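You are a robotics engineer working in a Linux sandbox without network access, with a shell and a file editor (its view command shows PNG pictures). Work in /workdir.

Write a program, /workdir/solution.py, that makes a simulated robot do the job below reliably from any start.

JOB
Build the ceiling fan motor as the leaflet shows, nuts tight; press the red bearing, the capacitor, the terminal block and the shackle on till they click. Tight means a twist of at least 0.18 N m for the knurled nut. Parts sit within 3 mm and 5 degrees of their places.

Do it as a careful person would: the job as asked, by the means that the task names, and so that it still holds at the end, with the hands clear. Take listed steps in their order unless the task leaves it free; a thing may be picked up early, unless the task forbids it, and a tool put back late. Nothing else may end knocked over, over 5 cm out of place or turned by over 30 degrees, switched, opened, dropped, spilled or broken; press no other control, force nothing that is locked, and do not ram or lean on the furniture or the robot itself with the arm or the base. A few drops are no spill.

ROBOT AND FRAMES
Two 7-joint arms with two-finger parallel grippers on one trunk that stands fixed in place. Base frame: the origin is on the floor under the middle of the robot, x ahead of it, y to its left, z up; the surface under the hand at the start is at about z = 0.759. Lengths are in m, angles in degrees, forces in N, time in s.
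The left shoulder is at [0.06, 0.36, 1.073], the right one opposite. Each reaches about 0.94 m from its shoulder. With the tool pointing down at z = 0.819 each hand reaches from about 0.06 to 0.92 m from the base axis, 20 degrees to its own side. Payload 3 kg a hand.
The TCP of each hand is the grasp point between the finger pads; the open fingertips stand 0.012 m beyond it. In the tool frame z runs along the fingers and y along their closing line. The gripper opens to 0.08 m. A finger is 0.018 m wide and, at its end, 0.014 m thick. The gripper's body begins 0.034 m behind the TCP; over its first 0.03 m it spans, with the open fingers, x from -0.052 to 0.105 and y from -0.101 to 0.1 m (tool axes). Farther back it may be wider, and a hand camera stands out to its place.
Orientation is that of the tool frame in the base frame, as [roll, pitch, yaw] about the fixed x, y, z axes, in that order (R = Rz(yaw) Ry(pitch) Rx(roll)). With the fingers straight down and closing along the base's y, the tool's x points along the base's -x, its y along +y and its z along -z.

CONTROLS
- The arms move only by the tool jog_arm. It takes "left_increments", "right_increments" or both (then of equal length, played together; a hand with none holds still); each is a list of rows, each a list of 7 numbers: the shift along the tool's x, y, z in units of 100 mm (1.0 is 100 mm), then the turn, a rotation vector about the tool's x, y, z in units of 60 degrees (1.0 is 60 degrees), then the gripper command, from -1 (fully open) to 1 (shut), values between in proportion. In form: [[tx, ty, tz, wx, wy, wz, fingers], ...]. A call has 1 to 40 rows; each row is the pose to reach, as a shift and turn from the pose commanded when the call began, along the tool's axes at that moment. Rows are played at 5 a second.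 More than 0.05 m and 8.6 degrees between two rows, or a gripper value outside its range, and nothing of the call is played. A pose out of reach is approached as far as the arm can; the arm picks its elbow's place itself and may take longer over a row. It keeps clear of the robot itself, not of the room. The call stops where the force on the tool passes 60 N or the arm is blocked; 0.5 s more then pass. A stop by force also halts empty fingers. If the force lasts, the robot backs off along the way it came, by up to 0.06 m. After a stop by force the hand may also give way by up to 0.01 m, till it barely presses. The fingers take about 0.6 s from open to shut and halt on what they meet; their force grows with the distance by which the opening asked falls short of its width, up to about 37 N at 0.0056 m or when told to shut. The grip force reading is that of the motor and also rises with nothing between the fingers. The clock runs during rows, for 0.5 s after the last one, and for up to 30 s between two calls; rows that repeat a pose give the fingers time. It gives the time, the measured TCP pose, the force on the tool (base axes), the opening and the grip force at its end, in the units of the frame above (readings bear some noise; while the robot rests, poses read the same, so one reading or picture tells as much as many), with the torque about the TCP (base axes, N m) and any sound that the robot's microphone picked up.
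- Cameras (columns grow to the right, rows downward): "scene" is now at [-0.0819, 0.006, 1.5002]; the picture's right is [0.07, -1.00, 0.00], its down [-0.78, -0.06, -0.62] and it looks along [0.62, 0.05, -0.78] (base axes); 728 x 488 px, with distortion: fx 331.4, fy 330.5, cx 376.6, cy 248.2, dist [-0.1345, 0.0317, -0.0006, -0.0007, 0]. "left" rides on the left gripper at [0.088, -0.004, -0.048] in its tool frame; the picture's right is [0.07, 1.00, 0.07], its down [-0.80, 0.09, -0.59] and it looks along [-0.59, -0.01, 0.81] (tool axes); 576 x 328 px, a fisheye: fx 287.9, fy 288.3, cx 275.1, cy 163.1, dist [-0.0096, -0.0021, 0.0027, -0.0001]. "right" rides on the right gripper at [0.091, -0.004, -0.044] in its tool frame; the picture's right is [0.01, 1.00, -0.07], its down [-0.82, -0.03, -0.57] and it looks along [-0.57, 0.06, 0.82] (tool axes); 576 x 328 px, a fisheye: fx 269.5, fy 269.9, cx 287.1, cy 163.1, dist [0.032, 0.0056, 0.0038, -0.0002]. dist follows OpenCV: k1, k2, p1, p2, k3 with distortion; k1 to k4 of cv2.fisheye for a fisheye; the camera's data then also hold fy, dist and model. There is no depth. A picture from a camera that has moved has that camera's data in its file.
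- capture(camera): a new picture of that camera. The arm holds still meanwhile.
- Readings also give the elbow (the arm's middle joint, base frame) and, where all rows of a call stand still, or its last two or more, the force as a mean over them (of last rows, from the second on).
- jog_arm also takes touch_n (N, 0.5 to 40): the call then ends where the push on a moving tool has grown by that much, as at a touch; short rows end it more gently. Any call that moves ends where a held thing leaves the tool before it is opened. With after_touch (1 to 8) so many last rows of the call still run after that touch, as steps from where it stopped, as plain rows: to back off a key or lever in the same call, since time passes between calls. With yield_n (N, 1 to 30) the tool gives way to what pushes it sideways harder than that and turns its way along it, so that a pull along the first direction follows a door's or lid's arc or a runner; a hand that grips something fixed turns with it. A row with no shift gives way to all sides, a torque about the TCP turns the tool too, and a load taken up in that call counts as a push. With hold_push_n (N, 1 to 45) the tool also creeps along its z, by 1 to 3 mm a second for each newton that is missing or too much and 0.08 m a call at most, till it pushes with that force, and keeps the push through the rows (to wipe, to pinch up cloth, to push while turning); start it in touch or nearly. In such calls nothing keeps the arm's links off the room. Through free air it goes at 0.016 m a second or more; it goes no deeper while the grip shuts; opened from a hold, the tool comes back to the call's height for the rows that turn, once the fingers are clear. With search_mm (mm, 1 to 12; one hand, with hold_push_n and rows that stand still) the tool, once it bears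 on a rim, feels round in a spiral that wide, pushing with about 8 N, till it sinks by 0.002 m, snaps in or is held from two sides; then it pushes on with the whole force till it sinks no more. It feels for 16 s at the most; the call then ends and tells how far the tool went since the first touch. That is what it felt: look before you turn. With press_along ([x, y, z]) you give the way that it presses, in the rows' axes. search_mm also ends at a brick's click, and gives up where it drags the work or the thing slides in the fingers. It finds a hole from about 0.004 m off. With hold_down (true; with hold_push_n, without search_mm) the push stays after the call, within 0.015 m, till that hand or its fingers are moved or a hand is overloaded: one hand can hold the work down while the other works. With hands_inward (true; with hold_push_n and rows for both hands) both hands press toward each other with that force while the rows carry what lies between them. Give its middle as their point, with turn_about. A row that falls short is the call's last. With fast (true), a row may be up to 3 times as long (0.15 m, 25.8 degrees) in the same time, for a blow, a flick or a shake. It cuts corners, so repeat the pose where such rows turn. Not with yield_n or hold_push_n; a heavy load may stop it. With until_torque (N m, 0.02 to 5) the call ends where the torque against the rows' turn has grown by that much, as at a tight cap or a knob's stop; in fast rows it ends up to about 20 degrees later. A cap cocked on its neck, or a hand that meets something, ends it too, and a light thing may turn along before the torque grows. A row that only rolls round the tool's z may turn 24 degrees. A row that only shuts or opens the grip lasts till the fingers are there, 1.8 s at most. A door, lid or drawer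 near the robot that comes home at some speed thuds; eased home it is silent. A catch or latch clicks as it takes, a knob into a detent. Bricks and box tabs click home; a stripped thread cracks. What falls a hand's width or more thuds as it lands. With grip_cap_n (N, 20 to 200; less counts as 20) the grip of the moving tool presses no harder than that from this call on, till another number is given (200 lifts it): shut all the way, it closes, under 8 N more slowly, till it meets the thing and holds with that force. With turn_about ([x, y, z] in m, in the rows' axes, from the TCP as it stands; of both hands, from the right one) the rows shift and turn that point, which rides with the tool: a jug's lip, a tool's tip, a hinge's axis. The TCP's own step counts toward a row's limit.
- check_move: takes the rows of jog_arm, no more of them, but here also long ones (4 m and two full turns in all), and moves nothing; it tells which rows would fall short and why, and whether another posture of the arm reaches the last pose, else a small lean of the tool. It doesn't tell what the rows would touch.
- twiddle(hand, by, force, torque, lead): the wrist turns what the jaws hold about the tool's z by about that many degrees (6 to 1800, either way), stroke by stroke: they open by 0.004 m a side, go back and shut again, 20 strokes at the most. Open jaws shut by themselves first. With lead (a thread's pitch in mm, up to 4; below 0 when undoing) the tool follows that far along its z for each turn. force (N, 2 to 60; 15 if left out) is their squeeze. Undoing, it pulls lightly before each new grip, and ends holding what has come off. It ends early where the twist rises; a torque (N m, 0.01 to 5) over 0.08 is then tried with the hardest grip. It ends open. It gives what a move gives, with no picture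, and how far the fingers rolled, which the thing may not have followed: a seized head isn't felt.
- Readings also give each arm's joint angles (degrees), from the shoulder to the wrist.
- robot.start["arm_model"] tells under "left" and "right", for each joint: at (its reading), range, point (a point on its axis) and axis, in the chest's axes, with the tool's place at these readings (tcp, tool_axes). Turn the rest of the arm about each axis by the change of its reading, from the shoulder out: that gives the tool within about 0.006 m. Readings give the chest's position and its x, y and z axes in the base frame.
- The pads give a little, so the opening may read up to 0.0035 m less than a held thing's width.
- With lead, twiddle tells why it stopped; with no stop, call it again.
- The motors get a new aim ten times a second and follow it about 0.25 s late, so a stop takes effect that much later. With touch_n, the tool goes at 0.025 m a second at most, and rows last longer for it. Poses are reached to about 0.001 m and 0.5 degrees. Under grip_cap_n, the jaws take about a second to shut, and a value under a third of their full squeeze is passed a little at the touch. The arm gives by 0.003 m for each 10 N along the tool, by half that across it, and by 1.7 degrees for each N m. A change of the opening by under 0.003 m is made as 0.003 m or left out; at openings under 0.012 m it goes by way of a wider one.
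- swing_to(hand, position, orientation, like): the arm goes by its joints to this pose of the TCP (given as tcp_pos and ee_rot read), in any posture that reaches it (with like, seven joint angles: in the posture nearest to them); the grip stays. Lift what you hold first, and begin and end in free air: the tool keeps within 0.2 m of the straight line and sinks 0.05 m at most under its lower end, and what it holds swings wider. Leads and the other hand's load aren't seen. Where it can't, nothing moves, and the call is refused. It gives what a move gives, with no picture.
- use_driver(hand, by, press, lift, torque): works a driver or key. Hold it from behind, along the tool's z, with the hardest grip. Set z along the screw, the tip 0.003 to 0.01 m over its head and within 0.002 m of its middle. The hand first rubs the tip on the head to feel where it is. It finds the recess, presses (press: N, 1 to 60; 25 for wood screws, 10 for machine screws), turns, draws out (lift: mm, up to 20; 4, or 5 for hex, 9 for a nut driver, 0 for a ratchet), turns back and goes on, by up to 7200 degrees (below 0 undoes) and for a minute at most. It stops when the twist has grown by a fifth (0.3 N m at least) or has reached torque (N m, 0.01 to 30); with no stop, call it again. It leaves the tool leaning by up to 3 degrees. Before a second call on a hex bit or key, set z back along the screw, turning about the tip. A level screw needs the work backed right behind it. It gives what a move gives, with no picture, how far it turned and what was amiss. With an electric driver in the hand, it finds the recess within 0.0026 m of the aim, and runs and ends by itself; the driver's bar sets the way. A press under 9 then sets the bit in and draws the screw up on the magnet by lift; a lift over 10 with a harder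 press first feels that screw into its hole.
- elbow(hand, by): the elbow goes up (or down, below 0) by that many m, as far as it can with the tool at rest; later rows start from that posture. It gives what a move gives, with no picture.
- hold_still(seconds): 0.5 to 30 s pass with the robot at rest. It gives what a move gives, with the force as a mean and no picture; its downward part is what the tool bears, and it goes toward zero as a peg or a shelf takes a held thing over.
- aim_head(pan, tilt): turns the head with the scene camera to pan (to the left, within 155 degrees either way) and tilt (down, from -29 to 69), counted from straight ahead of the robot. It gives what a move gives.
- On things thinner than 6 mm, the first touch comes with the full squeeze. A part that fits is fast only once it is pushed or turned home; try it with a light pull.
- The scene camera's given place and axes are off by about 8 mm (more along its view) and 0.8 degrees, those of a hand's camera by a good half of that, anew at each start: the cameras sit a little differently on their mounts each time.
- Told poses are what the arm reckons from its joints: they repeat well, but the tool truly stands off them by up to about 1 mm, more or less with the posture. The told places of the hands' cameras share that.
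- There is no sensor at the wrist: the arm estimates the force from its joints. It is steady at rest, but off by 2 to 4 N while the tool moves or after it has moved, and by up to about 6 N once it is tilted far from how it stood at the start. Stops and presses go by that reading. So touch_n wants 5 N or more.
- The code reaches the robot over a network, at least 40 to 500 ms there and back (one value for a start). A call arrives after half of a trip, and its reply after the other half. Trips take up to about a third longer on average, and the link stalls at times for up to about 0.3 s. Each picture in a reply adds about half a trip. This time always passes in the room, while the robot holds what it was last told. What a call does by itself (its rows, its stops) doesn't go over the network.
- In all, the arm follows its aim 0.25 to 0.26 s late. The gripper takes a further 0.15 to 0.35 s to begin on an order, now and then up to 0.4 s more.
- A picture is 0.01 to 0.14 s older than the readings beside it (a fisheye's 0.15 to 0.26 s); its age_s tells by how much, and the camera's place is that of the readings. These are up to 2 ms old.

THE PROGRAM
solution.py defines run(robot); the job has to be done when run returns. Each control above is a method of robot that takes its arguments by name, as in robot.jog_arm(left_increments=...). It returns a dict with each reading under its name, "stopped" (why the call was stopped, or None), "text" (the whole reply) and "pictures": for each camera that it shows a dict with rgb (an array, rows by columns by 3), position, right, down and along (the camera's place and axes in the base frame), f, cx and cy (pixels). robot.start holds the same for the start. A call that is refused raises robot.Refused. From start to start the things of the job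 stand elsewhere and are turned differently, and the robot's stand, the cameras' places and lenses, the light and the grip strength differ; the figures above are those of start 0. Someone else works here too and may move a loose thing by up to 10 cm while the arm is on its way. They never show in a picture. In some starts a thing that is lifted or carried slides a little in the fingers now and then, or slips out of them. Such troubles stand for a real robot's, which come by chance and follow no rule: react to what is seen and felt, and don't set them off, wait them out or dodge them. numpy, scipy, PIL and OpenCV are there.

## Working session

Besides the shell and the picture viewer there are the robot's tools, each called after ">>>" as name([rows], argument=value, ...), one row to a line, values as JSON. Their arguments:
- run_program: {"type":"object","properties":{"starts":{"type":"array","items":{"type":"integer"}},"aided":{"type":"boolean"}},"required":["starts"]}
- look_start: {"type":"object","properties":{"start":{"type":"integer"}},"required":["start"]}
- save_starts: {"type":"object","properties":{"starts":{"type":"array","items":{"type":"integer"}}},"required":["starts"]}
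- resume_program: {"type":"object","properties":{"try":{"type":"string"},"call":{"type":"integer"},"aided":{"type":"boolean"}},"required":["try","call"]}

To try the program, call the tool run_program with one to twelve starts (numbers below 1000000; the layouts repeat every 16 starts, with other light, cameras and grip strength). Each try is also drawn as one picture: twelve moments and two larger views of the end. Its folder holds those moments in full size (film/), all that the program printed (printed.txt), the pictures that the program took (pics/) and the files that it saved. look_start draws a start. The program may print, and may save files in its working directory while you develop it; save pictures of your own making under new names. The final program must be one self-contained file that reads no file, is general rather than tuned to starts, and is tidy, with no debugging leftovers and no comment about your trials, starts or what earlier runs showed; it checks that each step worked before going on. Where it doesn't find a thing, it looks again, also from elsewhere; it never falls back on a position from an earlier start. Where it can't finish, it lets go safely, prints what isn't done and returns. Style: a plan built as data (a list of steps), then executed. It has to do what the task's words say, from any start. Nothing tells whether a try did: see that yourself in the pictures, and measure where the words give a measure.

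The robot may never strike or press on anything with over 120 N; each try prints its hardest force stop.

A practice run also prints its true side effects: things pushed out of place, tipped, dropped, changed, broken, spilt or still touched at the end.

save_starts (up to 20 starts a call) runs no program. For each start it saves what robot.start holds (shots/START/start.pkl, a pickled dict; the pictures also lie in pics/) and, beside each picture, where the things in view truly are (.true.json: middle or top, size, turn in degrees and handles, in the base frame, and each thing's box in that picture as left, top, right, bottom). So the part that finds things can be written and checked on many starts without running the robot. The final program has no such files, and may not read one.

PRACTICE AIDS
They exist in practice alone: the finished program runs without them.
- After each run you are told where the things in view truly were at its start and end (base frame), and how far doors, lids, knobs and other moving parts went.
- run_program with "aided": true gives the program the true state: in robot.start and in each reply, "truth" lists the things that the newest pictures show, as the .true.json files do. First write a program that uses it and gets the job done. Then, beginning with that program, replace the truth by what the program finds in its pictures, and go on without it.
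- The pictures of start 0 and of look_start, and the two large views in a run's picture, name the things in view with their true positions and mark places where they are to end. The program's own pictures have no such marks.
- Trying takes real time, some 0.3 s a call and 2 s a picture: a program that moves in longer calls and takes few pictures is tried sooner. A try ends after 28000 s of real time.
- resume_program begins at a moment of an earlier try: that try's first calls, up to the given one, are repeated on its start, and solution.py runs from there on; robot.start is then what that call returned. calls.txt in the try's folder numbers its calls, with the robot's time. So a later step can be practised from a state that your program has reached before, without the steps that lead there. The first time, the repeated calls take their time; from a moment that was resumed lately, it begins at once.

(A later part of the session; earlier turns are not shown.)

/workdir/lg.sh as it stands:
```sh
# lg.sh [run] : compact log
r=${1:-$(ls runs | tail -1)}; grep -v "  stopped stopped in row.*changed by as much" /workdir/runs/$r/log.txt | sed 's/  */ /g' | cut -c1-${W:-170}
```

>>> run_program(starts=[16,17,18,19,21,22,23,24,25,28,29,30], aided=true)

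```text
start 16: the program ran to its end; ended at 3070 s after 1459 calls; force stops 0; side effects: none; picture: runs/038_start16/film.png
truly, at the start (base frame, m): rotor ring middle [0.569, -0.258, 0.776], turned -96.0 degrees; rewound stator middle [0.555, -0.429, 0.828], turned -96.0 degrees; brass spacer middle [0.444, -0.309, 0.773], turned -96.0 degrees; blue sealed bearing middle [0.449, -0.255, 0.773], turned -96.0 degrees; upper motor cover middle [0.51, 0.423, 0.787], turned -36.0 degrees; red fibre washer middle [0.567, 0.161, 0.777], turned 171.0 degrees; red fibre washer middle [0.556, 0.119, 0.777], turned -160.0 degrees; red fibre washer middle [0.52, 0.169, 0.777], turned 171.0 degrees; red fibre washer middle [0.51, 0.121, 0.777], turned -15.0 degrees; black nylon collar middle [0.358, -0.503, 0.771], turned -64.0 degrees; capacitor carrier middle [0.377, -0.243, 0.786], turned -96.0 degrees; red sealed bearing middle [0.455, -0.195, 0.773], turned -96.0 degrees; knurled nut middle [0.409, 0.23, 0.779], turned 176.0 degrees; knurled nut middle [0.355, 0.126, 0.779], turned 67.0 degrees; knurled nut middle [0.367, 0.192, 0.779], turned -47.0 degrees; knurled nut middle [0.368, 0.151, 0.779], turned -144.0 degrees
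truly, at the end (base frame, m): rewound stator middle [0.475, -0.036, 0.847], turned -95.0 degrees; upper motor cover middle [0.475, -0.036, 0.831], turned -97.0 degrees; red fibre washer middle [0.403, -0.093, 0.819], turned -160.0 degrees; red fibre washer middle [0.547, 0.021, 0.819], turned -159.0 degrees; red fibre washer middle [0.532, -0.108, 0.819], turned 117.0 degrees; red fibre washer middle [0.418, 0.036, 0.819], turned -34.0 degrees; black nylon collar middle [0.475, -0.036, 0.857], turned -72.0 degrees; capacitor carrier middle [0.475, -0.035, 0.874], turned -101.0 degrees; knurled nut middle [0.532, -0.109, 0.831], turned 94.0 degrees; knurled nut middle [0.547, 0.021, 0.831], turned 23.0 degrees; knurled nut middle [0.418, 0.036, 0.831], turned -65.0 degrees; knurled nut middle [0.403, -0.093, 0.831], turned -177.0 degrees; can capacitor middle [0.566, -0.063, 0.78], turned -117.0 degrees; terminal block middle [0.482, 0.002, 0.877], turned -100.0 degrees; hanging shackle middle [0.447, -0.47, 0.78], turned -156.0 degrees; wound stator middle [0.744, 0.308, 0.9], turned 126.0 degrees
lay in the rotor ring: the right arm did not get through (stopped in row 7 (right hand): the held thing left the tool; the commanded pose is now the measured one)
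slide on the blue bearing: the blue bearing is not home
slide on the blue bearing: the blue bearing is not to be seen
press on the capacitor: the capacitor is not home
press on the capacitor: the capacitor is not to be seen
press on the capacitor: the capacitor is not to be seen
press on the capacitor: the capacitor is not to be seen
Not done: press on the capacitor; set the carrier straight; press on the shackle; see that the carrier is still straight
sounds 165:snap 1200:snap | notes ['221:SLID 0.72 (0.0 0.0 8.5) 0.00 0.35', '309:missing capacitor [np.float64(0.00823589', '547:SLID 0.73 (0.0 0.1 0.5) 0.00 0.71', '620:SLID 0.64 (0.0 0.0 0.5) 0.00 0.62', '661:SLID 0.57 (0.0 0.0 0.5) 0.00 0.50', '1193:SLID 0.83 (-0.1 0.0 0.5) 0.00 0.71', '1249:SLID 0.29 (0.5 -0.4 17.0) 0.00 0.09'] | maxF 39 pics 294 cpu 213

start 17: the program ran to its end; ended at 513 s after 369 calls; force stops 0; side effects: none; picture: runs/038_start17/film.png
truly, at the start (base frame, m): rotor ring middle [0.698, -0.165, 0.777], turned -92.0 degrees; rewound stator middle [0.696, -0.336, 0.829], turned -92.0 degrees; brass spacer middle [0.577, -0.224, 0.774], turned -92.0 degrees; blue sealed bearing middle [0.578, -0.169, 0.774], turned -92.0 degrees; upper motor cover middle [0.59, 0.433, 0.788], turned -87.0 degrees; red fibre washer middle [0.681, 0.268, 0.779], turned -178.0 degrees; red fibre washer middle [0.688, 0.225, 0.779], turned -171.0 degrees; red fibre washer middle [0.637, 0.265, 0.779], turned -178.0 degrees; red fibre washer middle [0.635, 0.223, 0.779], turned -22.0 degrees; black nylon collar middle [0.469, -0.348, 0.776], turned -173.0 degrees; capacitor carrier middle [0.505, -0.162, 0.787], turned -92.0 degrees; red sealed bearing middle [0.58, -0.109, 0.774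], turned -92.0 degrees; knurled nut middle [0.456, 0.184, 0.771], turned -115.0 degrees; knurled nut middle [0.584, 0.214, 0.781], turned 22.0 degrees; knurled nut middle [0.583, 0.273, 0.781], turned -131.0 degrees; knurled nut middle [0.518, 0.203, 0.781], turned 24.0 degrees
truly, at the end (base frame, m): rotor ring middle [0.592, 0.052, 0.812], turned -91.0 degrees; rewound stator middle [0.591, 0.051, 0.847], turned -86.0 degrees; brass spacer middle [0.576, -0.222, 0.774], turned -91.0 degrees; blue sealed bearing middle [0.577, -0.167, 0.774], turned -91.0 degrees; upper motor cover middle [0.59, 0.433, 0.788], turned -87.0 degrees; red fibre washer middle [0.681, 0.268, 0.779], turned -178.0 degrees; red fibre washer middle [0.688, 0.225, 0.779], turned -171.0 degrees; red fibre washer middle [0.637, 0.265, 0.779], turned -178.0 degrees; red fibre washer middle [0.635, 0.223, 0.779], turned -22.0 degrees; black nylon collar middle [0.47, -0.347, 0.776], turned -173.0 degrees; capacitor carrier middle [0.505, -0.16, 0.787], turned -91.0 degrees; knurled nut middle [0.456, 0.184, 0.771], turned -115.0 degrees; knurled nut middle [0.584, 0.214, 0.781], turned 22.0 degrees; knurled nut middle [0.583, 0.273, 0.781], turned -131.0 degrees; knurled nut middle [0.518, 0.203, 0.781], turned 24.0 degrees; can capacitor middle [0.651, -0.525, 0.773], turned -84.0 degrees
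stand the stator in the bearing: the stator is not home
stand the stator in the bearing: the stator is not home
stand the stator in the bearing: the stator is not home
stand the stator in the bearing: the stator is not home
Not done: stand the stator in the bearing; slide on the brass spacer; slide on the blue bearing; put on the upper cover; put on washer 1; put on washer 2; put on washer 3; put on washer 4; put on nut 1; put on nut 2; put on nut 3; put on nut 4; tighten the nuts; slide on the collar; slide on the carrier; press on the terminal block; press on the capacitor; set the carrier straight; press on the shackle; see that the carrier is still straight
sounds 155:snap | notes ['215:SLID 0.43 (-0.1 0.0 0.0) 1.68 0.32', '343:SLID 0.79 (0.0 0.0 1.0) 0.00 0.78'] | maxF 30 pics 79 cpu 75

start 18: the program ran to its end; ended at 838 s after 501 calls; force stops 0; side effects: none; picture: runs/038_start18/film.png
truly, at the start (base frame, m): rotor ring middle [0.644, -0.184, 0.776], turned -86.0 degrees; rewound stator middle [0.658, -0.355, 0.828], turned -86.0 degrees; brass spacer middle [0.528, -0.255, 0.773], turned -86.0 degrees; blue sealed bearing middle [0.525, -0.2, 0.773], turned -86.0 degrees; upper motor cover middle [0.479, 0.397, 0.787], turned 138.0 degrees; red fibre washer middle [0.578, 0.251, 0.777], turned 27.0 degrees; red fibre washer middle [0.59, 0.204, 0.777], turned 157.0 degrees; red fibre washer middle [0.535, 0.247, 0.777], turned -175.0 degrees; red fibre washer middle [0.539, 0.202, 0.777], turned -175.0 degrees; black nylon collar middle [0.446, -0.351, 0.775], turned -88.0 degrees; capacitor carrier middle [0.451, -0.2, 0.786], turned -86.0 degrees; red sealed bearing middle [0.521, -0.14, 0.773], turned -86.0 degrees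; knurled nut middle [0.475, 0.215, 0.779], turned 100.0 degrees; knurled nut middle [0.377, 0.045, 0.77], turned -76.0 degrees; knurled nut middle [0.413, 0.23, 0.779], turned -124.0 degrees; knurled nut middle [0.393, 0.178, 0.779], turned 98.0 degrees
truly, at the end (base frame, m): rotor ring middle [0.515, 0.02, 0.811], turned -86.0 degrees; rewound stator middle [0.516, 0.02, 0.846], turned -87.0 degrees; upper motor cover middle [0.515, 0.02, 0.855], turned 167.0 degrees; red fibre washer middle [0.578, 0.251, 0.777], turned 27.0 degrees; red fibre washer middle [0.59, 0.204, 0.777], turned 157.0 degrees; red fibre washer middle [0.535, 0.247, 0.777], turned -175.0 degrees; red fibre washer middle [0.539, 0.202, 0.777], turned -175.0 degrees; black nylon collar middle [0.446, -0.351, 0.775], turned -88.0 degrees; capacitor carrier middle [0.451, -0.2, 0.786], turned -86.0 degrees; knurled nut middle [0.475, 0.215, 0.779], turned 100.0 degrees; knurled nut middle [0.377, 0.045, 0.77], turned -76.0 degrees; knurled nut middle [0.413, 0.23, 0.779], turned -124.0 degrees; knurled nut middle [0.393, 0.178, 0.779], turned 98.0 degrees; can capacitor middle [0.51, -0.544, 0.772], turned -87.0 degrees; terminal block middle [0.436, -0.462, 0.774], turned 28.0 degrees; hanging shackle middle [0.564, -0.454, 0.777], turned 147.0 degrees
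put on the upper cover: the upper cover is not home
put on the upper cover: the motor is not to be seen
put on the upper cover: the motor is not to be seen
put on the upper cover: the motor is not to be seen
Not done: put on the upper cover; put on washer 1; put on washer 2; put on washer 3; put on washer 4; put on nut 1; put on nut 2; put on nut 3; put on nut 4; tighten the nuts; slide on the collar; slide on the carrier; press on the terminal block; press on the capacitor; set the carrier straight; press on the shackle; see that the carrier is still straight
sounds 164:snap | notes ['190:SLID 0.63 (0.0 0.0 2.0) 0.00 0.51', '224:SLID 0.39 (0.8 0.0 3.4) 0.00 0.37', '365:NOTE swing off (1.0 0.3 -0.8 -0.2 -0.2 0', '409:motor not seen 0.00', '425:motor not seen 0.00', '431:motor not seen 0.05', '437:motor not seen 0.00', '453:motor not seen 0.00', '459:motor not seen 0.05', '465:motor not seen 0.00', '481:motor not seen 0.00', '487:motor not seen 0.04'] | maxF 32 pics 109 cpu 96

start 19: the program ran to its end; ended at 709 s after 448 calls; force stops 0; side effects: none; picture: runs/038_start19/film.png
truly, at the start (base frame, m): rotor ring middle [0.589, -0.202, 0.769], turned -87.0 degrees; rewound stator middle [0.601, -0.373, 0.821], turned -87.0 degrees; brass spacer middle [0.472, -0.272, 0.767], turned -87.0 degrees; blue sealed bearing middle [0.469, -0.217, 0.766], turned -87.0 degrees; upper motor cover middle [0.425, 0.361, 0.781], turned 157.0 degrees; red fibre washer middle [0.54, 0.214, 0.771], turned 180.0 degrees; red fibre washer middle [0.542, 0.168, 0.771], turned 177.0 degrees; red fibre washer middle [0.489, 0.216, 0.771], turned -9.0 degrees; red fibre washer middle [0.491, 0.167, 0.771], turned 180.0 degrees; black nylon collar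 middle [0.347, -0.41, 0.764], turned 163.0 degrees; capacitor carrier middle [0.396, -0.216, 0.78], turned -87.0 degrees; red sealed bearing middle [0.466, -0.157, 0.766], turned -87.0 degrees; knurled nut middle [0.416, 0.196, 0.773], turned -62.0 degrees; knurled nut middle [0.319, 0.11, 0.764], turned -59.0 degrees; knurled nut middle [0.319, 0.204, 0.773], turned -155.0 degrees; knurled nut middle [0.356, 0.143, 0.773], turned 31.0 degrees
truly, at the end (base frame, m): rotor ring middle [0.462, 0.002, 0.804], turned -87.0 degrees; rewound stator middle [0.462, 0.003, 0.84], turned -87.0 degrees; upper motor cover middle [0.461, 0.004, 0.848], turned -174.0 degrees; red fibre washer middle [0.54, 0.214, 0.771], turned 180.0 degrees; red fibre washer middle [0.542, 0.168, 0.771], turned 177.0 degrees; red fibre washer middle [0.489, 0.216, 0.771], turned -9.0 degrees; red fibre washer middle [0.491, 0.167, 0.771], turned 180.0 degrees; black nylon collar middle [0.347, -0.41, 0.764], turned 163.0 degrees; capacitor carrier middle [0.396, -0.216, 0.78], turned -87.0 degrees; knurled nut middle [0.416, 0.196, 0.773], turned -62.0 degrees; knurled nut middle [0.319, 0.11, 0.764], turned -59.0 degrees; knurled nut middle [0.319, 0.204, 0.773], turned -155.0 degrees; knurled nut middle [0.356, 0.143, 0.773], turned 31.0 degrees; can capacitor middle [0.414, -0.356, 0.775], turned 80.0 degrees; terminal block middle [0.422, -0.428, 0.771], turned 36.0 degrees; hanging shackle middle [0.503, -0.343, 0.774], turned -58.0 degrees
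put on the upper cover: the upper cover is not home
put on the upper cover: the motor is not to be seen
put on the upper cover: the motor is not to be seen
put on the upper cover: the motor is not to be seen
Not done: put on the upper cover; put on washer 1; put on washer 2; put on washer 3; put on washer 4; put on nut 1; put on nut 2; put on nut 3; put on nut 4; tighten the nuts; slide on the collar; slide on the carrier; press on the terminal block; press on the capacitor; set the carrier straight; press on the shackle; see that the carrier is still straight
sounds 158:snap | notes ['269:missing collar [np.float64(0.14448631385', '356:motor not seen 0.00', '372:motor not seen 0.00', '378:motor not seen 0.05', '384:motor not seen 0.00', '400:motor not seen 0.00', '406:motor not seen 0.06', '412:motor not seen 0.00', '428:motor not seen 0.00', '434:motor not seen 0.04', '440:motor not seen 0.00'] | maxF 19 pics 106 cpu 92

start 21: the program ran to its end; ended at 113 s after 90 calls; force stops 0; side effects: none; picture: runs/038_start21/film.png
truly, at the start (base frame, m): rotor ring middle [0.674, -0.283, 0.768], turned -90.0 degrees; rewound stator middle [0.676, -0.454, 0.82], turned -90.0 degrees; brass spacer middle [0.554, -0.345, 0.765], turned -90.0 degrees; blue sealed bearing middle [0.554, -0.29, 0.765], turned -90.0 degrees; upper motor cover middle [0.547, 0.272, 0.778], turned 56.0 degrees; red fibre washer middle [0.657, 0.14, 0.768], turned -166.0 degrees; red fibre washer middle [0.657, 0.094, 0.768], turned -166.0 degrees; red fibre washer middle [0.604, 0.136, 0.768], turned -173.0 degrees; red fibre washer middle [0.615, 0.093, 0.768], turned -3.0 degrees; black nylon collar middle [0.498, -0.508, 0.767], turned -103.0 degrees;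 capacitor carrier middle [0.481, -0.285, 0.778], turned -90.0 degrees; red sealed bearing middle [0.554, -0.23, 0.765], turned -90.0 degrees; knurled nut middle [0.538, 0.129, 0.771], turned -110.0 degrees; knurled nut middle [0.431, 0.051, 0.762], turned 91.0 degrees; knurled nut middle [0.425, 0.13, 0.762], turned 76.0 degrees; knurled nut middle [0.427, -0.033, 0.762], turned 93.0 degrees
truly, at the end (base frame, m): rotor ring middle [0.674, -0.283, 0.768], turned -90.0 degrees; rewound stator middle [0.676, -0.454, 0.82], turned -90.0 degrees; brass spacer middle [0.554, -0.345, 0.765], turned -90.0 degrees; blue sealed bearing middle [0.554, -0.29, 0.765], turned -90.0 degrees; upper motor cover middle [0.547, 0.272, 0.778], turned 56.0 degrees; red fibre washer middle [0.657, 0.14, 0.768], turned -166.0 degrees; red fibre washer middle [0.657, 0.094, 0.768], turned -166.0 degrees; red fibre washer middle [0.604, 0.136, 0.768], turned -173.0 degrees; red fibre washer middle [0.615, 0.093, 0.768], turned -3.0 degrees; black nylon collar middle [0.498, -0.508, 0.767], turned -103.0 degrees; capacitor carrier middle [0.481, -0.285, 0.778], turned -90.0 degrees; red sealed bearing middle [0.554, -0.23, 0.765], turned -90.0 degrees; knurled nut middle [0.538, 0.129, 0.771], turned -110.0 degrees; knurled nut middle [0.431, 0.051, 0.762], turned 91.0 degrees; knurled nut middle [0.425, 0.13, 0.762], turned 76.0 degrees; knurled nut middle [0.427, -0.033, 0.762], turned 93.0 degrees
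find the parts: there is no way for the right arm
find the parts: there is no way for the right arm
find the parts: there is no way for the right arm
find the parts: there is no way for the right arm
The right hand could not be parked: there is no way for the right arm
The left hand could not be parked: there is no way for the right arm
Not done: find the parts; press in the red bearing; lay in the rotor ring; stand the stator in the bearing; slide on the brass spacer; slide on the blue bearing; put on the upper cover; put on washer 1; put on washer 2; put on washer 3; put on washer 4; put on nut 1; put on nut 2; put on nut 3; put on nut 4; tighten the nuts; slide on the collar; slide on the carrier; press on the terminal block; press on the capacitor; set the carrier straight; press on the shackle; see that the carrier is still straight
sounds | notes [] | maxF 4 pics 26 cpu 13

start 22: the program ran to its end; ended at 543 s after 401 calls; force stops 0; side effects: none; picture: runs/038_start22/film.png
truly, at the start (base frame, m): rotor ring middle [0.56, -0.182, 0.774], turned -85.0 degrees; rewound stator middle [0.579, -0.352, 0.826], turned -85.0 degrees; brass spacer middle [0.447, -0.256, 0.772], turned -85.0 degrees; blue sealed bearing middle [0.442, -0.202, 0.771], turned -85.0 degrees; upper motor cover middle [0.343, 0.379, 0.785], turned 120.0 degrees; red fibre washer middle [0.484, 0.224, 0.775], turned 166.0 degrees; red fibre washer middle [0.49, 0.178, 0.775], turned -13.0 degrees; red fibre washer middle [0.444, 0.218, 0.775], turned -175.0 degrees; red fibre washer middle [0.45, 0.171, 0.775], turned 17.0 degrees; black nylon collar middle [0.327, -0.316, 0.771], turned 7.0 degrees; capacitor carrier middle [0.368, -0.204, 0.785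], turned -85.0 degrees; red sealed bearing middle [0.436, -0.142, 0.771], turned -85.0 degrees; knurled nut middle [0.27, 0.22, 0.769], turned 117.0 degrees; knurled nut middle [0.368, 0.239, 0.778], turned 91.0 degrees; knurled nut middle [0.288, 0.026, 0.769], turned 180.0 degrees; knurled nut middle [0.312, 0.171, 0.778], turned -163.0 degrees
truly, at the end (base frame, m): rotor ring middle [0.489, -0.088, 0.801], turned -102.0 degrees; rewound stator middle [0.579, -0.352, 0.826], turned -85.0 degrees; brass spacer middle [0.447, -0.256, 0.772], turned -85.0 degrees; blue sealed bearing middle [0.442, -0.202, 0.771], turned -85.0 degrees; upper motor cover middle [0.343, 0.379, 0.785], turned 120.0 degrees; red fibre washer middle [0.484, 0.224, 0.775], turned 166.0 degrees; red fibre washer middle [0.49, 0.178, 0.775], turned -13.0 degrees; red fibre washer middle [0.444, 0.218, 0.775], turned -175.0 degrees; red fibre washer middle [0.45, 0.171, 0.775], turned 17.0 degrees; black nylon collar middle [0.327, -0.316, 0.771], turned 7.0 degrees; capacitor carrier middle [0.368, -0.204, 0.785], turned -85.0 degrees; red sealed bearing middle [0.426, 0.02, 0.789], turned -70.0 degrees; knurled nut middle [0.27, 0.22, 0.769], turned 117.0 degrees; knurled nut middle [0.368, 0.239, 0.778], turned 91.0 degrees; knurled nut middle [0.288, 0.026, 0.769], turned 180.0 degrees; knurled nut middle [0.312, 0.171, 0.778], turned -163.0 degrees
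find the parts: the lower housing is not to be seen
lay in the rotor ring: the right arm did not get through (stopped in row 11 (right hand): the held thing left the tool; the commanded pose is now the measured one)
lay in the rotor ring: the rotor ring is not to be seen
lay in the rotor ring: the rotor ring is not to be seen
lay in the rotor ring: the rotor ring is not to be seen
Not done: lay in the rotor ring; stand the stator in the bearing; slide on the brass spacer; slide on the blue bearing; put on the upper cover; put on washer 1; put on washer 2; put on washer 3; put on washer 4; put on nut 1; put on nut 2; put on nut 3; put on nut 4; tighten the nuts; slide on the collar; slide on the carrier; press on the terminal block; press on the capacitor; set the carrier straight; press on the shackle; see that the carrier is still straight
sounds 186:snap | notes [] | maxF 38 pics 113 cpu 99

start 23: the program ran to its end; ended at 383 s after 249 calls; force stops 0; side effects: none; picture: runs/038_start23/film.png
truly, at the start (base frame, m): rotor ring middle [0.555, -0.267, 0.767], turned -93.0 degrees; rewound stator middle [0.551, -0.438, 0.819], turned -93.0 degrees; brass spacer middle [0.433, -0.325, 0.765], turned -93.0 degrees; blue sealed bearing middle [0.435, -0.27, 0.764], turned -93.0 degrees; upper motor cover middle [0.434, 0.312, 0.779], turned 158.0 degrees; red fibre washer middle [0.519, 0.158, 0.769], turned -23.0 degrees; red fibre washer middle [0.516, 0.111, 0.769], turned -156.0 degrees; red fibre washer middle [0.48, 0.164, 0.769], turned 175.0 degrees; red fibre washer middle [0.476, 0.118, 0.769], turned 175.0 degrees; black nylon collar middle [0.324, -0.468, 0.766], turned -120.0 degrees; capacitor carrier middle [0.362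, -0.262, 0.778], turned -93.0 degrees; red sealed bearing middle [0.438, -0.21, 0.764], turned -93.0 degrees; knurled nut middle [0.395, 0.17, 0.771], turned -49.0 degrees; knurled nut middle [0.404, 0.123, 0.771], turned 113.0 degrees; knurled nut middle [0.332, 0.188, 0.771], turned -41.0 degrees; knurled nut middle [0.321, 0.112, 0.771], turned -112.0 degrees
truly, at the end (base frame, m): rotor ring middle [0.449, -0.051, 0.802], turned -92.0 degrees; rewound stator middle [0.551, -0.438, 0.819], turned -93.0 degrees; brass spacer middle [0.433, -0.325, 0.765], turned -93.0 degrees; blue sealed bearing middle [0.435, -0.27, 0.764], turned -93.0 degrees; upper motor cover middle [0.434, 0.312, 0.779], turned 158.0 degrees; red fibre washer middle [0.519, 0.158, 0.769], turned -23.0 degrees; red fibre washer middle [0.516, 0.111, 0.769], turned -156.0 degrees; red fibre washer middle [0.48, 0.164, 0.769], turned 175.0 degrees; red fibre washer middle [0.476, 0.118, 0.769], turned 175.0 degrees; black nylon collar middle [0.324, -0.468, 0.766], turned -120.0 degrees; capacitor carrier middle [0.362, -0.262, 0.778], turned -93.0 degrees; red sealed bearing middle [0.45, -0.051, 0.782], turned -94.0 degrees; knurled nut middle [0.395, 0.17, 0.771], turned -49.0 degrees; knurled nut middle [0.404, 0.123, 0.771], turned 113.0 degrees; knurled nut middle [0.332, 0.188, 0.771], turned -41.0 degrees; knurled nut middle [0.321, 0.112, 0.771], turned -112.0 degrees
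lay in the rotor ring: the fingers missed the rotor ring
stand the stator in the bearing: there is no way to grip the stator
stand the stator in the bearing: there is no way to grip the stator
stand the stator in the bearing: there is no way to grip the stator
stand the stator in the bearing: there is no way to grip the stator
Not done: stand the stator in the bearing; slide on the brass spacer; slide on the blue bearing; put on the upper cover; put on washer 1; put on washer 2; put on washer 3; put on washer 4; put on nut 1; put on nut 2; put on nut 3; put on nut 4; tighten the nuts; slide on the collar; slide on the carrier; press on the terminal block; press on the capacitor; set the carrier straight; press on the shackle; see that the carrier is still straight
sounds 154:snap | notes [] | maxF 29 pics 61 cpu 90

start 24: the program ran to its end; ended at 971 s after 549 calls; force stops 1, the hardest at 193 N; side effects: none; picture: runs/038_start24/film.png
truly, at the start (base frame, m): rotor ring middle [0.549, -0.151, 0.771], turned -91.0 degrees; rewound stator middle [0.551, -0.322, 0.823], turned -91.0 degrees; brass spacer middle [0.429, -0.213, 0.768], turned -91.0 degrees; blue sealed bearing middle [0.429, -0.158, 0.768], turned -91.0 degrees; upper motor cover middle [0.447, 0.432, 0.782], turned -113.0 degrees; red fibre washer middle [0.521, 0.258, 0.772], turned 173.0 degrees; red fibre washer middle [0.516, 0.211, 0.772], turned -171.0 degrees; red fibre washer middle [0.479, 0.26, 0.772], turned 173.0 degrees; red fibre washer middle [0.475, 0.22, 0.772], turned 2.0 degrees; black nylon collar middle [0.313, -0.292, 0.77], turned -11.0 degrees; capacitor carrier middle [0.356, -0.153, 0.781], turned -91.0 degrees; red sealed bearing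 middle [0.43, -0.098, 0.768], turned -91.0 degrees; knurled nut middle [0.307, 0.215, 0.765], turned 98.0 degrees; knurled nut middle [0.384, 0.224, 0.774], turned -155.0 degrees; knurled nut middle [0.299, 0.098, 0.765], turned -27.0 degrees; knurled nut middle [0.341, 0.211, 0.774], turned -11.0 degrees
truly, at the end (base frame, m): rewound stator middle [0.436, 0.062, 0.841], turned -90.0 degrees; upper motor cover middle [0.437, 0.062, 0.826], turned -91.0 degrees; red fibre washer middle [0.501, -0.004, 0.815], turned -64.0 degrees; red fibre washer middle [0.372, 0.127, 0.814], turned 140.0 degrees; red fibre washer middle [0.45, 0.272, 0.764], turned 123.0 degrees; red fibre washer middle [0.502, 0.326, 0.764], turned 2.0 degrees; black nylon collar middle [0.313, -0.292, 0.77], turned -11.0 degrees; capacitor carrier middle [0.356, -0.153, 0.781], turned -91.0 degrees; knurled nut middle [0.307, 0.215, 0.765], turned 98.0 degrees; knurled nut middle [0.398, 0.234, 0.774], turned 156.0 degrees; knurled nut middle [0.299, 0.098, 0.765], turned -27.0 degrees; knurled nut middle [0.342, 0.212, 0.774], turned -10.0 degrees; can capacitor middle [0.323, -0.367, 0.776], turned 69.0 degrees; terminal block middle [0.498, -0.399, 0.772], turned 111.0 degrees; hanging shackle middle [0.41, -0.37, 0.775], turned 101.0 degrees; wound stator middle [0.674, 0.429, 0.895], turned 131.0 degrees
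put on washer 3: the fingers missed the washer
put on washer 3: the fingers missed the washer
put on washer 3: the fingers missed the washer
put on washer 3: there is no way to grip the washer
Not done: put on washer 3; put on washer 4; put on nut 1; put on nut 2; put on nut 3; put on nut 4; tighten the nuts; slide on the collar; slide on the carrier; press on the terminal block; press on the capacitor; set the carrier straight; press on the shackle; see that the carrier is still straight
sounds 154:snap | notes ['189:SLID 0.77 (0.0 0.0 0.5) 0.00 0.75', '426:missing washer [np.float64(0.01729653595', '426:missing washer [np.float64(0.02132535765', '469:missing nut [np.float64(0.04444708524305', '490:missing nut [np.float64(0.09998354175130', '524:missing nut [np.float64(0.02815648338389'] | maxF 28 pics 115 cpu 99

start 25: the program ran to its end; ended at 385 s after 238 calls; force stops 2, the hardest at 60 N; side effects: none; picture: runs/038_start25/film.png
truly, at the start (base frame, m): rotor ring middle [0.598, -0.232, 0.785], turned -96.0 degrees; rewound stator middle [0.584, -0.403, 0.837], turned -96.0 degrees; brass spacer middle [0.472, -0.283, 0.783], turned -96.0 degrees; blue sealed bearing middle [0.478, -0.228, 0.782], turned -96.0 degrees; upper motor cover middle [0.56, 0.339, 0.797], turned -144.0 degrees; red fibre washer middle [0.626, 0.172, 0.787], turned 141.0 degrees; red fibre washer middle [0.614, 0.126, 0.787], turned 145.0 degrees; red fibre washer middle [0.576, 0.178, 0.787], turned -177.0 degrees; red fibre washer middle [0.572, 0.133, 0.787], turned -179.0 degrees; black nylon collar middle [0.449, -0.461, 0.784], turned 114.0 degrees; capacitor carrier middle [0.406, -0.216, 0.796], turned -96.0 degrees; red sealed bearing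 middle [0.484, -0.168, 0.782], turned -96.0 degrees; knurled nut middle [0.519, 0.196, 0.789], turned -10.0 degrees; knurled nut middle [0.502, 0.143, 0.789], turned -22.0 degrees; knurled nut middle [0.424, 0.225, 0.789], turned 74.0 degrees; knurled nut middle [0.379, 0.049, 0.78], turned 178.0 degrees
truly, at the end (base frame, m): rotor ring middle [0.503, -0.01, 0.82], turned -77.0 degrees; rewound stator middle [0.584, -0.403, 0.837], turned -96.0 degrees; brass spacer middle [0.472, -0.283, 0.783], turned -96.0 degrees; blue sealed bearing middle [0.478, -0.228, 0.782], turned -96.0 degrees; upper motor cover middle [0.56, 0.339, 0.797], turned -144.0 degrees; red fibre washer middle [0.626, 0.172, 0.787], turned 141.0 degrees; red fibre washer middle [0.614, 0.126, 0.787], turned 145.0 degrees; red fibre washer middle [0.576, 0.178, 0.787], turned -177.0 degrees; red fibre washer middle [0.572, 0.133, 0.787], turned -179.0 degrees; black nylon collar middle [0.449, -0.461, 0.784], turned 114.0 degrees; capacitor carrier middle [0.406, -0.216, 0.796], turned -96.0 degrees; red sealed bearing middle [0.504, -0.009, 0.8], turned -95.0 degrees; knurled nut middle [0.519, 0.196, 0.789], turned -10.0 degrees; knurled nut middle [0.502, 0.143, 0.789], turned -22.0 degrees; knurled nut middle [0.424, 0.225, 0.789], turned 74.0 degrees; knurled nut middle [0.379, 0.049, 0.78], turned 178.0 degrees
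stand the stator in the bearing: there is no way to grip the stator
stand the stator in the bearing: there is no way to grip the stator
stand the stator in the bearing: there is no way to grip the stator
stand the stator in the bearing: there is no way to grip the stator
Not done: stand the stator in the bearing; slide on the brass spacer; slide on the blue bearing; put on the upper cover; put on washer 1; put on washer 2; put on washer 3; put on washer 4; put on nut 1; put on nut 2; put on nut 3; put on nut 4; tighten the nuts; slide on the collar; slide on the carrier; press on the terminal block; press on the capacitor; set the carrier straight; press on the shackle; see that the carrier is still straight
sounds 156:snap | notes [] | maxF 39 pics 58 cpu 81

start 28: the program ran to its end; ended at 127 s after 84 calls; force stops 0; side effects: none; picture: runs/038_start28/film.png
truly, at the start (base frame, m): rotor ring middle [0.54, -0.201, 0.784], turned -91.0 degrees; rewound stator middle [0.541, -0.372, 0.836], turned -91.0 degrees; brass spacer middle [0.419, -0.263, 0.782], turned -91.0 degrees; blue sealed bearing middle [0.42, -0.208, 0.781], turned -91.0 degrees; upper motor cover middle [0.406, 0.404, 0.795], turned -130.0 degrees; red fibre washer middle [0.526, 0.232, 0.785], turned 29.0 degrees; red fibre washer middle [0.526, 0.184, 0.785], turned 179.0 degrees; red fibre washer middle [0.475, 0.231, 0.785], turned 179.0 degrees; red fibre washer middle [0.476, 0.184, 0.785], turned -170.0 degrees; black nylon collar middle [0.371, -0.465, 0.779], turned -165.0 degrees; capacitor carrier middle [0.347, -0.202, 0.795], turned -91.0 degrees; red sealed bearing middle [0.421, -0.148, 0.781], turned -91.0 degrees; knurled nut middle [0.4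, 0.25, 0.788], turned 72.0 degrees; knurled nut middle [0.418, 0.175, 0.788], turned 77.0 degrees; knurled nut middle [0.303, 0.172, 0.788], turned -74.0 degrees; knurled nut middle [0.342, 0.257, 0.788], turned 53.0 degrees
truly, at the end (base frame, m): rotor ring middle [0.54, -0.201, 0.784], turned -91.0 degrees; rewound stator middle [0.541, -0.372, 0.836], turned -91.0 degrees; brass spacer middle [0.419, -0.263, 0.782], turned -91.0 degrees; blue sealed bearing middle [0.42, -0.208, 0.781], turned -91.0 degrees; upper motor cover middle [0.406, 0.404, 0.795], turned -130.0 degrees; red fibre washer middle [0.526, 0.232, 0.785], turned 29.0 degrees; red fibre washer middle [0.526, 0.184, 0.785], turned 179.0 degrees; red fibre washer middle [0.475, 0.231, 0.785], turned 179.0 degrees; red fibre washer middle [0.476, 0.184, 0.785], turned -170.0 degrees; black nylon collar middle [0.371, -0.465, 0.779], turned -165.0 degrees; capacitor carrier middle [0.347, -0.202, 0.795], turned -91.0 degrees; red sealed bearing middle [0.421, -0.148, 0.781], turned -91.0 degrees; knurled nut middle [0.4, 0.25, 0.788], turned 72.0 degrees; knurled nut middle [0.418, 0.175, 0.788], turned 77.0 degrees; knurled nut middle [0.303, 0.172, 0.788], turned -74.0 degrees; knurled nut middle [0.342, 0.257, 0.788], turned 53.0 degrees
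find the parts: there is no free view
find the parts: there is no way for the right arm
find the parts: there is no way for the right arm
find the parts: there is no way for the right arm
The right hand could not be parked: there is no way for the right arm
The left hand could not be parked: there is no way for the right arm
Not done: find the parts; press in the red bearing; lay in the rotor ring; stand the stator in the bearing; slide on the brass spacer; slide on the blue bearing; put on the upper cover; put on washer 1; put on washer 2; put on washer 3; put on washer 4; put on nut 1; put on nut 2; put on nut 3; put on nut 4; tighten the nuts; slide on the collar; slide on the carrier; press on the terminal block; press on the capacitor; set the carrier straight; press on the shackle; see that the carrier is still straight
sounds | notes [] | maxF 5 pics 24 cpu 13

start 29: the program ran to its end; ended at 118 s after 78 calls; force stops 0; side effects: none; picture: runs/038_start29/film.png
truly, at the start (base frame, m): rotor ring middle [0.564, -0.187, 0.78], turned -87.0 degrees; rewound stator middle [0.576, -0.358, 0.832], turned -87.0 degrees; brass spacer middle [0.447, -0.256, 0.778], turned -87.0 degrees; blue sealed bearing middle [0.445, -0.201, 0.777], turned -87.0 degrees; upper motor cover middle [0.4, 0.368, 0.791], turned -82.0 degrees; red fibre washer middle [0.509, 0.232, 0.78], turned 179.0 degrees; red fibre washer middle [0.511, 0.189, 0.78], turned -19.0 degrees; red fibre washer middle [0.464, 0.229, 0.78], turned -8.0 degrees; red fibre washer middle [0.457, 0.187, 0.78], turned -29.0 degrees; black nylon collar middle [0.47, -0.433, 0.779], turned -144.0 degrees; capacitor carrier middle [0.372, -0.2, 0.791], turned -87.0 degrees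; red sealed bearing middle [0.442, -0.141, 0.777], turned -87.0 degrees; knurled nut middle [0.392, 0.222, 0.783], turned -108.0 degrees; knurled nut middle [0.298, 0.102, 0.775], turned 172.0 degrees; knurled nut middle [0.314, 0.234, 0.783], turned -177.0 degrees; knurled nut middle [0.305, 0.02, 0.775], turned 102.0 degrees
truly, at the end (base frame, m): rotor ring middle [0.564, -0.187, 0.78], turned -87.0 degrees; rewound stator middle [0.576, -0.358, 0.832], turned -87.0 degrees; brass spacer middle [0.447, -0.256, 0.778], turned -87.0 degrees; blue sealed bearing middle [0.445, -0.201, 0.777], turned -87.0 degrees; upper motor cover middle [0.4, 0.368, 0.791], turned -82.0 degrees; red fibre washer middle [0.509, 0.232, 0.78], turned 179.0 degrees; red fibre washer middle [0.511, 0.189, 0.78], turned -19.0 degrees; red fibre washer middle [0.464, 0.229, 0.78], turned -8.0 degrees; red fibre washer middle [0.457, 0.187, 0.78], turned -29.0 degrees; black nylon collar middle [0.47, -0.433, 0.779], turned -144.0 degrees; capacitor carrier middle [0.372, -0.2, 0.791], turned -87.0 degrees; red sealed bearing middle [0.442, -0.141, 0.777], turned -87.0 degrees; knurled nut middle [0.392, 0.222, 0.783], turned -108.0 degrees; knurled nut middle [0.298, 0.102, 0.775], turned 172.0 degrees; knurled nut middle [0.314, 0.234, 0.783], turned -177.0 degrees; knurled nut middle [0.305, 0.02, 0.775], turned 102.0 degrees
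find the parts: there is no free view
find the parts: there is no way for the right arm
find the parts: there is no way for the right arm
find the parts: there is no way for the right arm
The right hand could not be parked: there is no way for the right arm
The left hand could not be parked: there is no way for the right arm
Not done: find the parts; press in the red bearing; lay in the rotor ring; stand the stator in the bearing; slide on the brass spacer; slide on the blue bearing; put on the upper cover; put on washer 1; put on washer 2; put on washer 3; put on washer 4; put on nut 1; put on nut 2; put on nut 3; put on nut 4; tighten the nuts; slide on the collar; slide on the carrier; press on the terminal block; press on the capacitor; set the carrier straight; press on the shackle; see that the carrier is still straight
sounds | notes [] | maxF 4 pics 23 cpu 12

start 30: the program ran to its end; ended at 1039 s after 627 calls; force stops 0; side effects: none; picture: runs/038_start30/film.png
truly, at the start (base frame, m): rotor ring middle [0.637, -0.185, 0.782], turned -84.0 degrees; rewound stator middle [0.658, -0.354, 0.834], turned -84.0 degrees; brass spacer middle [0.524, -0.26, 0.779], turned -84.0 degrees; blue sealed bearing middle [0.518, -0.205, 0.779], turned -84.0 degrees; upper motor cover middle [0.438, 0.441, 0.792], turned -23.0 degrees; red fibre washer middle [0.577, 0.22, 0.782], turned 2.0 degrees; red fibre washer middle [0.585, 0.174, 0.782], turned -173.0 degrees; red fibre washer middle [0.534, 0.219, 0.782], turned 15.0 degrees; red fibre washer middle [0.532, 0.164, 0.782], turned -149.0 degrees; black nylon collar middle [0.555, -0.415, 0.781], turned 31.0 degrees; capacitor carrier middle [0.445, -0.208, 0.792], turned -84.0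 degrees; red sealed bearing middle [0.512, -0.145, 0.779], turned -84.0 degrees; knurled nut middle [0.378, 0.151, 0.785], turned 174.0 degrees; knurled nut middle [0.448, 0.134, 0.785], turned -38.0 degrees; knurled nut middle [0.365, 0.011, 0.776], turned -175.0 degrees; knurled nut middle [0.499, 0.197, 0.785], turned -118.0 degrees
truly, at the end (base frame, m): rotor ring middle [0.501, 0.014, 0.817], turned -64.0 degrees; rewound stator middle [0.5, 0.014, 0.853], turned -84.0 degrees; upper motor cover middle [0.5, 0.014, 0.861], turned -3.0 degrees; red fibre washer middle [0.577, 0.22, 0.782], turned 2.0 degrees; red fibre washer middle [0.585, 0.174, 0.782], turned -173.0 degrees; red fibre washer middle [0.534, 0.219, 0.782], turned 15.0 degrees; red fibre washer middle [0.532, 0.164, 0.782], turned -149.0 degrees; black nylon collar middle [0.555, -0.415, 0.781], turned 31.0 degrees; capacitor carrier middle [0.445, -0.208, 0.792], turned -84.0 degrees; knurled nut middle [0.378, 0.151, 0.785], turned 174.0 degrees; knurled nut middle [0.448, 0.134, 0.785], turned -38.0 degrees; knurled nut middle [0.365, 0.011, 0.776], turned -175.0 degrees; knurled nut middle [0.499, 0.197, 0.785], turned -118.0 degrees; can capacitor middle [0.538, -0.362, 0.788], turned 7.0 degrees; terminal block middle [0.47, -0.357, 0.783], turned -111.0 degrees; hanging shackle middle [0.431, -0.434, 0.786], turned -39.0 degrees
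slide on the blue bearing: the blue bearing is not home
put on the upper cover: the upper cover is not home
put on the upper cover: the upper cover is not to be seen
put on the upper cover: the upper cover is not to be seen
put on the upper cover: the upper cover is not to be seen
Not done: put on the upper cover; put on washer 1; put on washer 2; put on washer 3; put on washer 4; put on nut 1; put on nut 2; put on nut 3; put on nut 4; tighten the nuts; slide on the collar; slide on the carrier; press on the terminal block; press on the capacitor; set the carrier straight; press on the shackle; see that the carrier is still straight
sounds 160:snap | notes ['185:SLID 0.77 (0.0 0.0 1.0) 0.00 0.64', '422:motor not seen 0.00', '490:motor not seen 0.00', '557:motor not seen 0.00'] | maxF 38 pics 148 cpu 127
```

```bash
cd /workdir; for s in 21 28 29; do echo "== $s"; W=220 sh lg.sh 038_start$s | head -8; done; echo == 22;  W=200 sh lg.sh 038_start22 | head -8; for s in 16 17 18 19 23 24 25 30; do echo -n "$s: "; grep " housing " runs/038_start$s/log.txt | head -3 | awk '{printf "%s ", $5}'; echo; done; for s in 1 2 3 4 5 6 7; do echo -n "$s: "; grep " housing " runs/037_start$s/log.txt | head -3 | awk '{printf "%s ", $5}'; echo; done
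```

```text
== 21
 9 8 p3 housing 0.48
 37 41 p11 calibration 426 1251 0.21 (-0.4 5.2 -10.3) (0.1 -0.1 -0.5)
 37 41 p11 housing 0.60
 67 83 p19 calibration 529 1390 0.20 (0.1 1.6 -2.2) (0.4 0.5 0.2)
 67 83 p19 housing 0.50
 88 110 p26 TROUBLE find the parts there is no way for the right arm ['attempt', 'do', 'survey', 'views', 'travel', 'engage', 'park', 'travel']
 88 110 p26 TROUBLE find the parts there is no way for the right arm ['attempt', 'do', 'get_bearings', 'park', 'travel']
 88 110 p26 TROUBLE find the parts there is no way for the right arm ['attempt', 'do', 'get_bearings', 'park', 'travel']
== 28
 9 9 p3 housing 0.68
 36 46 p11 calibration 522 1223 0.18 (-0.7 0.6 -6.4) (-0.1 0.3 -0.2)
 36 46 p11 housing 0.68
 67 95 p19 calibration 381 1290 0.19 (0.8 3.6 4.8) (0.0 -0.4 -0.5)
 67 95 p19 housing 0.60
 82 123 p24 TROUBLE find the parts there is no free view ['attempt', 'do', 'survey', 'views']
 82 123 p24 TROUBLE find the parts there is no way for the right arm ['attempt', 'do', 'get_bearings', 'park', 'travel']
 82 123 p24 TROUBLE find the parts there is no way for the right arm ['attempt', 'do', 'get_bearings', 'park', 'travel']
== 29
 9 11 p3 housing 0.56
 34 45 p11 calibration 890 1547 0.20 (-1.0 -4.2 -4.9) (-0.1 0.5 -0.0)
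 34 45 p11 housing 0.58
 61 89 p18 calibration 395 1089 0.27 (3.7 2.9 0.0) (0.4 -0.0 -0.1)
 61 89 p18 housing 0.47
 76 115 p23 TROUBLE find the parts there is no free view ['attempt', 'do', 'survey', 'views']
 76 115 p23 TROUBLE find the parts there is no way for the right arm ['attempt', 'do', 'get_bearings', 'park', 'travel']
 76 115 p23 TROUBLE find the parts there is no way for the right arm ['attempt', 'do', 'get_bearings', 'park', 'travel']
== 22
 9 11 p3 housing 0.66
 34 41 p11 calibration 707 1610 0.22 (-1.5 -2.2 10.6) (0.1 0.2 0.4)
 34 41 p11 housing 0.09
 34 41 p11 TROUBLE find the parts the lower housing is not to be seen ['attempt', 'do', 'get_bearings']
 43 56 p12 housing 0.53
 67 84 p20 calibration 686 1581 0.19 (-2.0 -2.5 10.0) (-0.0 0.3 0.3)
 67 84 p20 housing 0.55
 92 118 p27 calibration 588 1247 0.22 (2.9 0.7 -0.9) (0.1 -0.1 -0.2)
16: 0.67 0.60 0.59 
17: 0.56 0.50 0.51 
18: 0.56 0.56 0.54 
19: 0.54 0.49 0.53 
23: 0.54 0.53 0.48 
24: 0.51 0.52 0.58 
25: 0.56 0.52 0.57 
30: 0.62 0.56 0.49 
1: 0.58 0.64 0.43 
2: 0.59 0.62 0.60 
3: 0.58 0.60 0.63 
4: 0.60 0.64 0.52 
5: 0.52 0.60 0.62 
6: 0.59 0.57 0.56 
7: 0.24 0.63 0.54 
```

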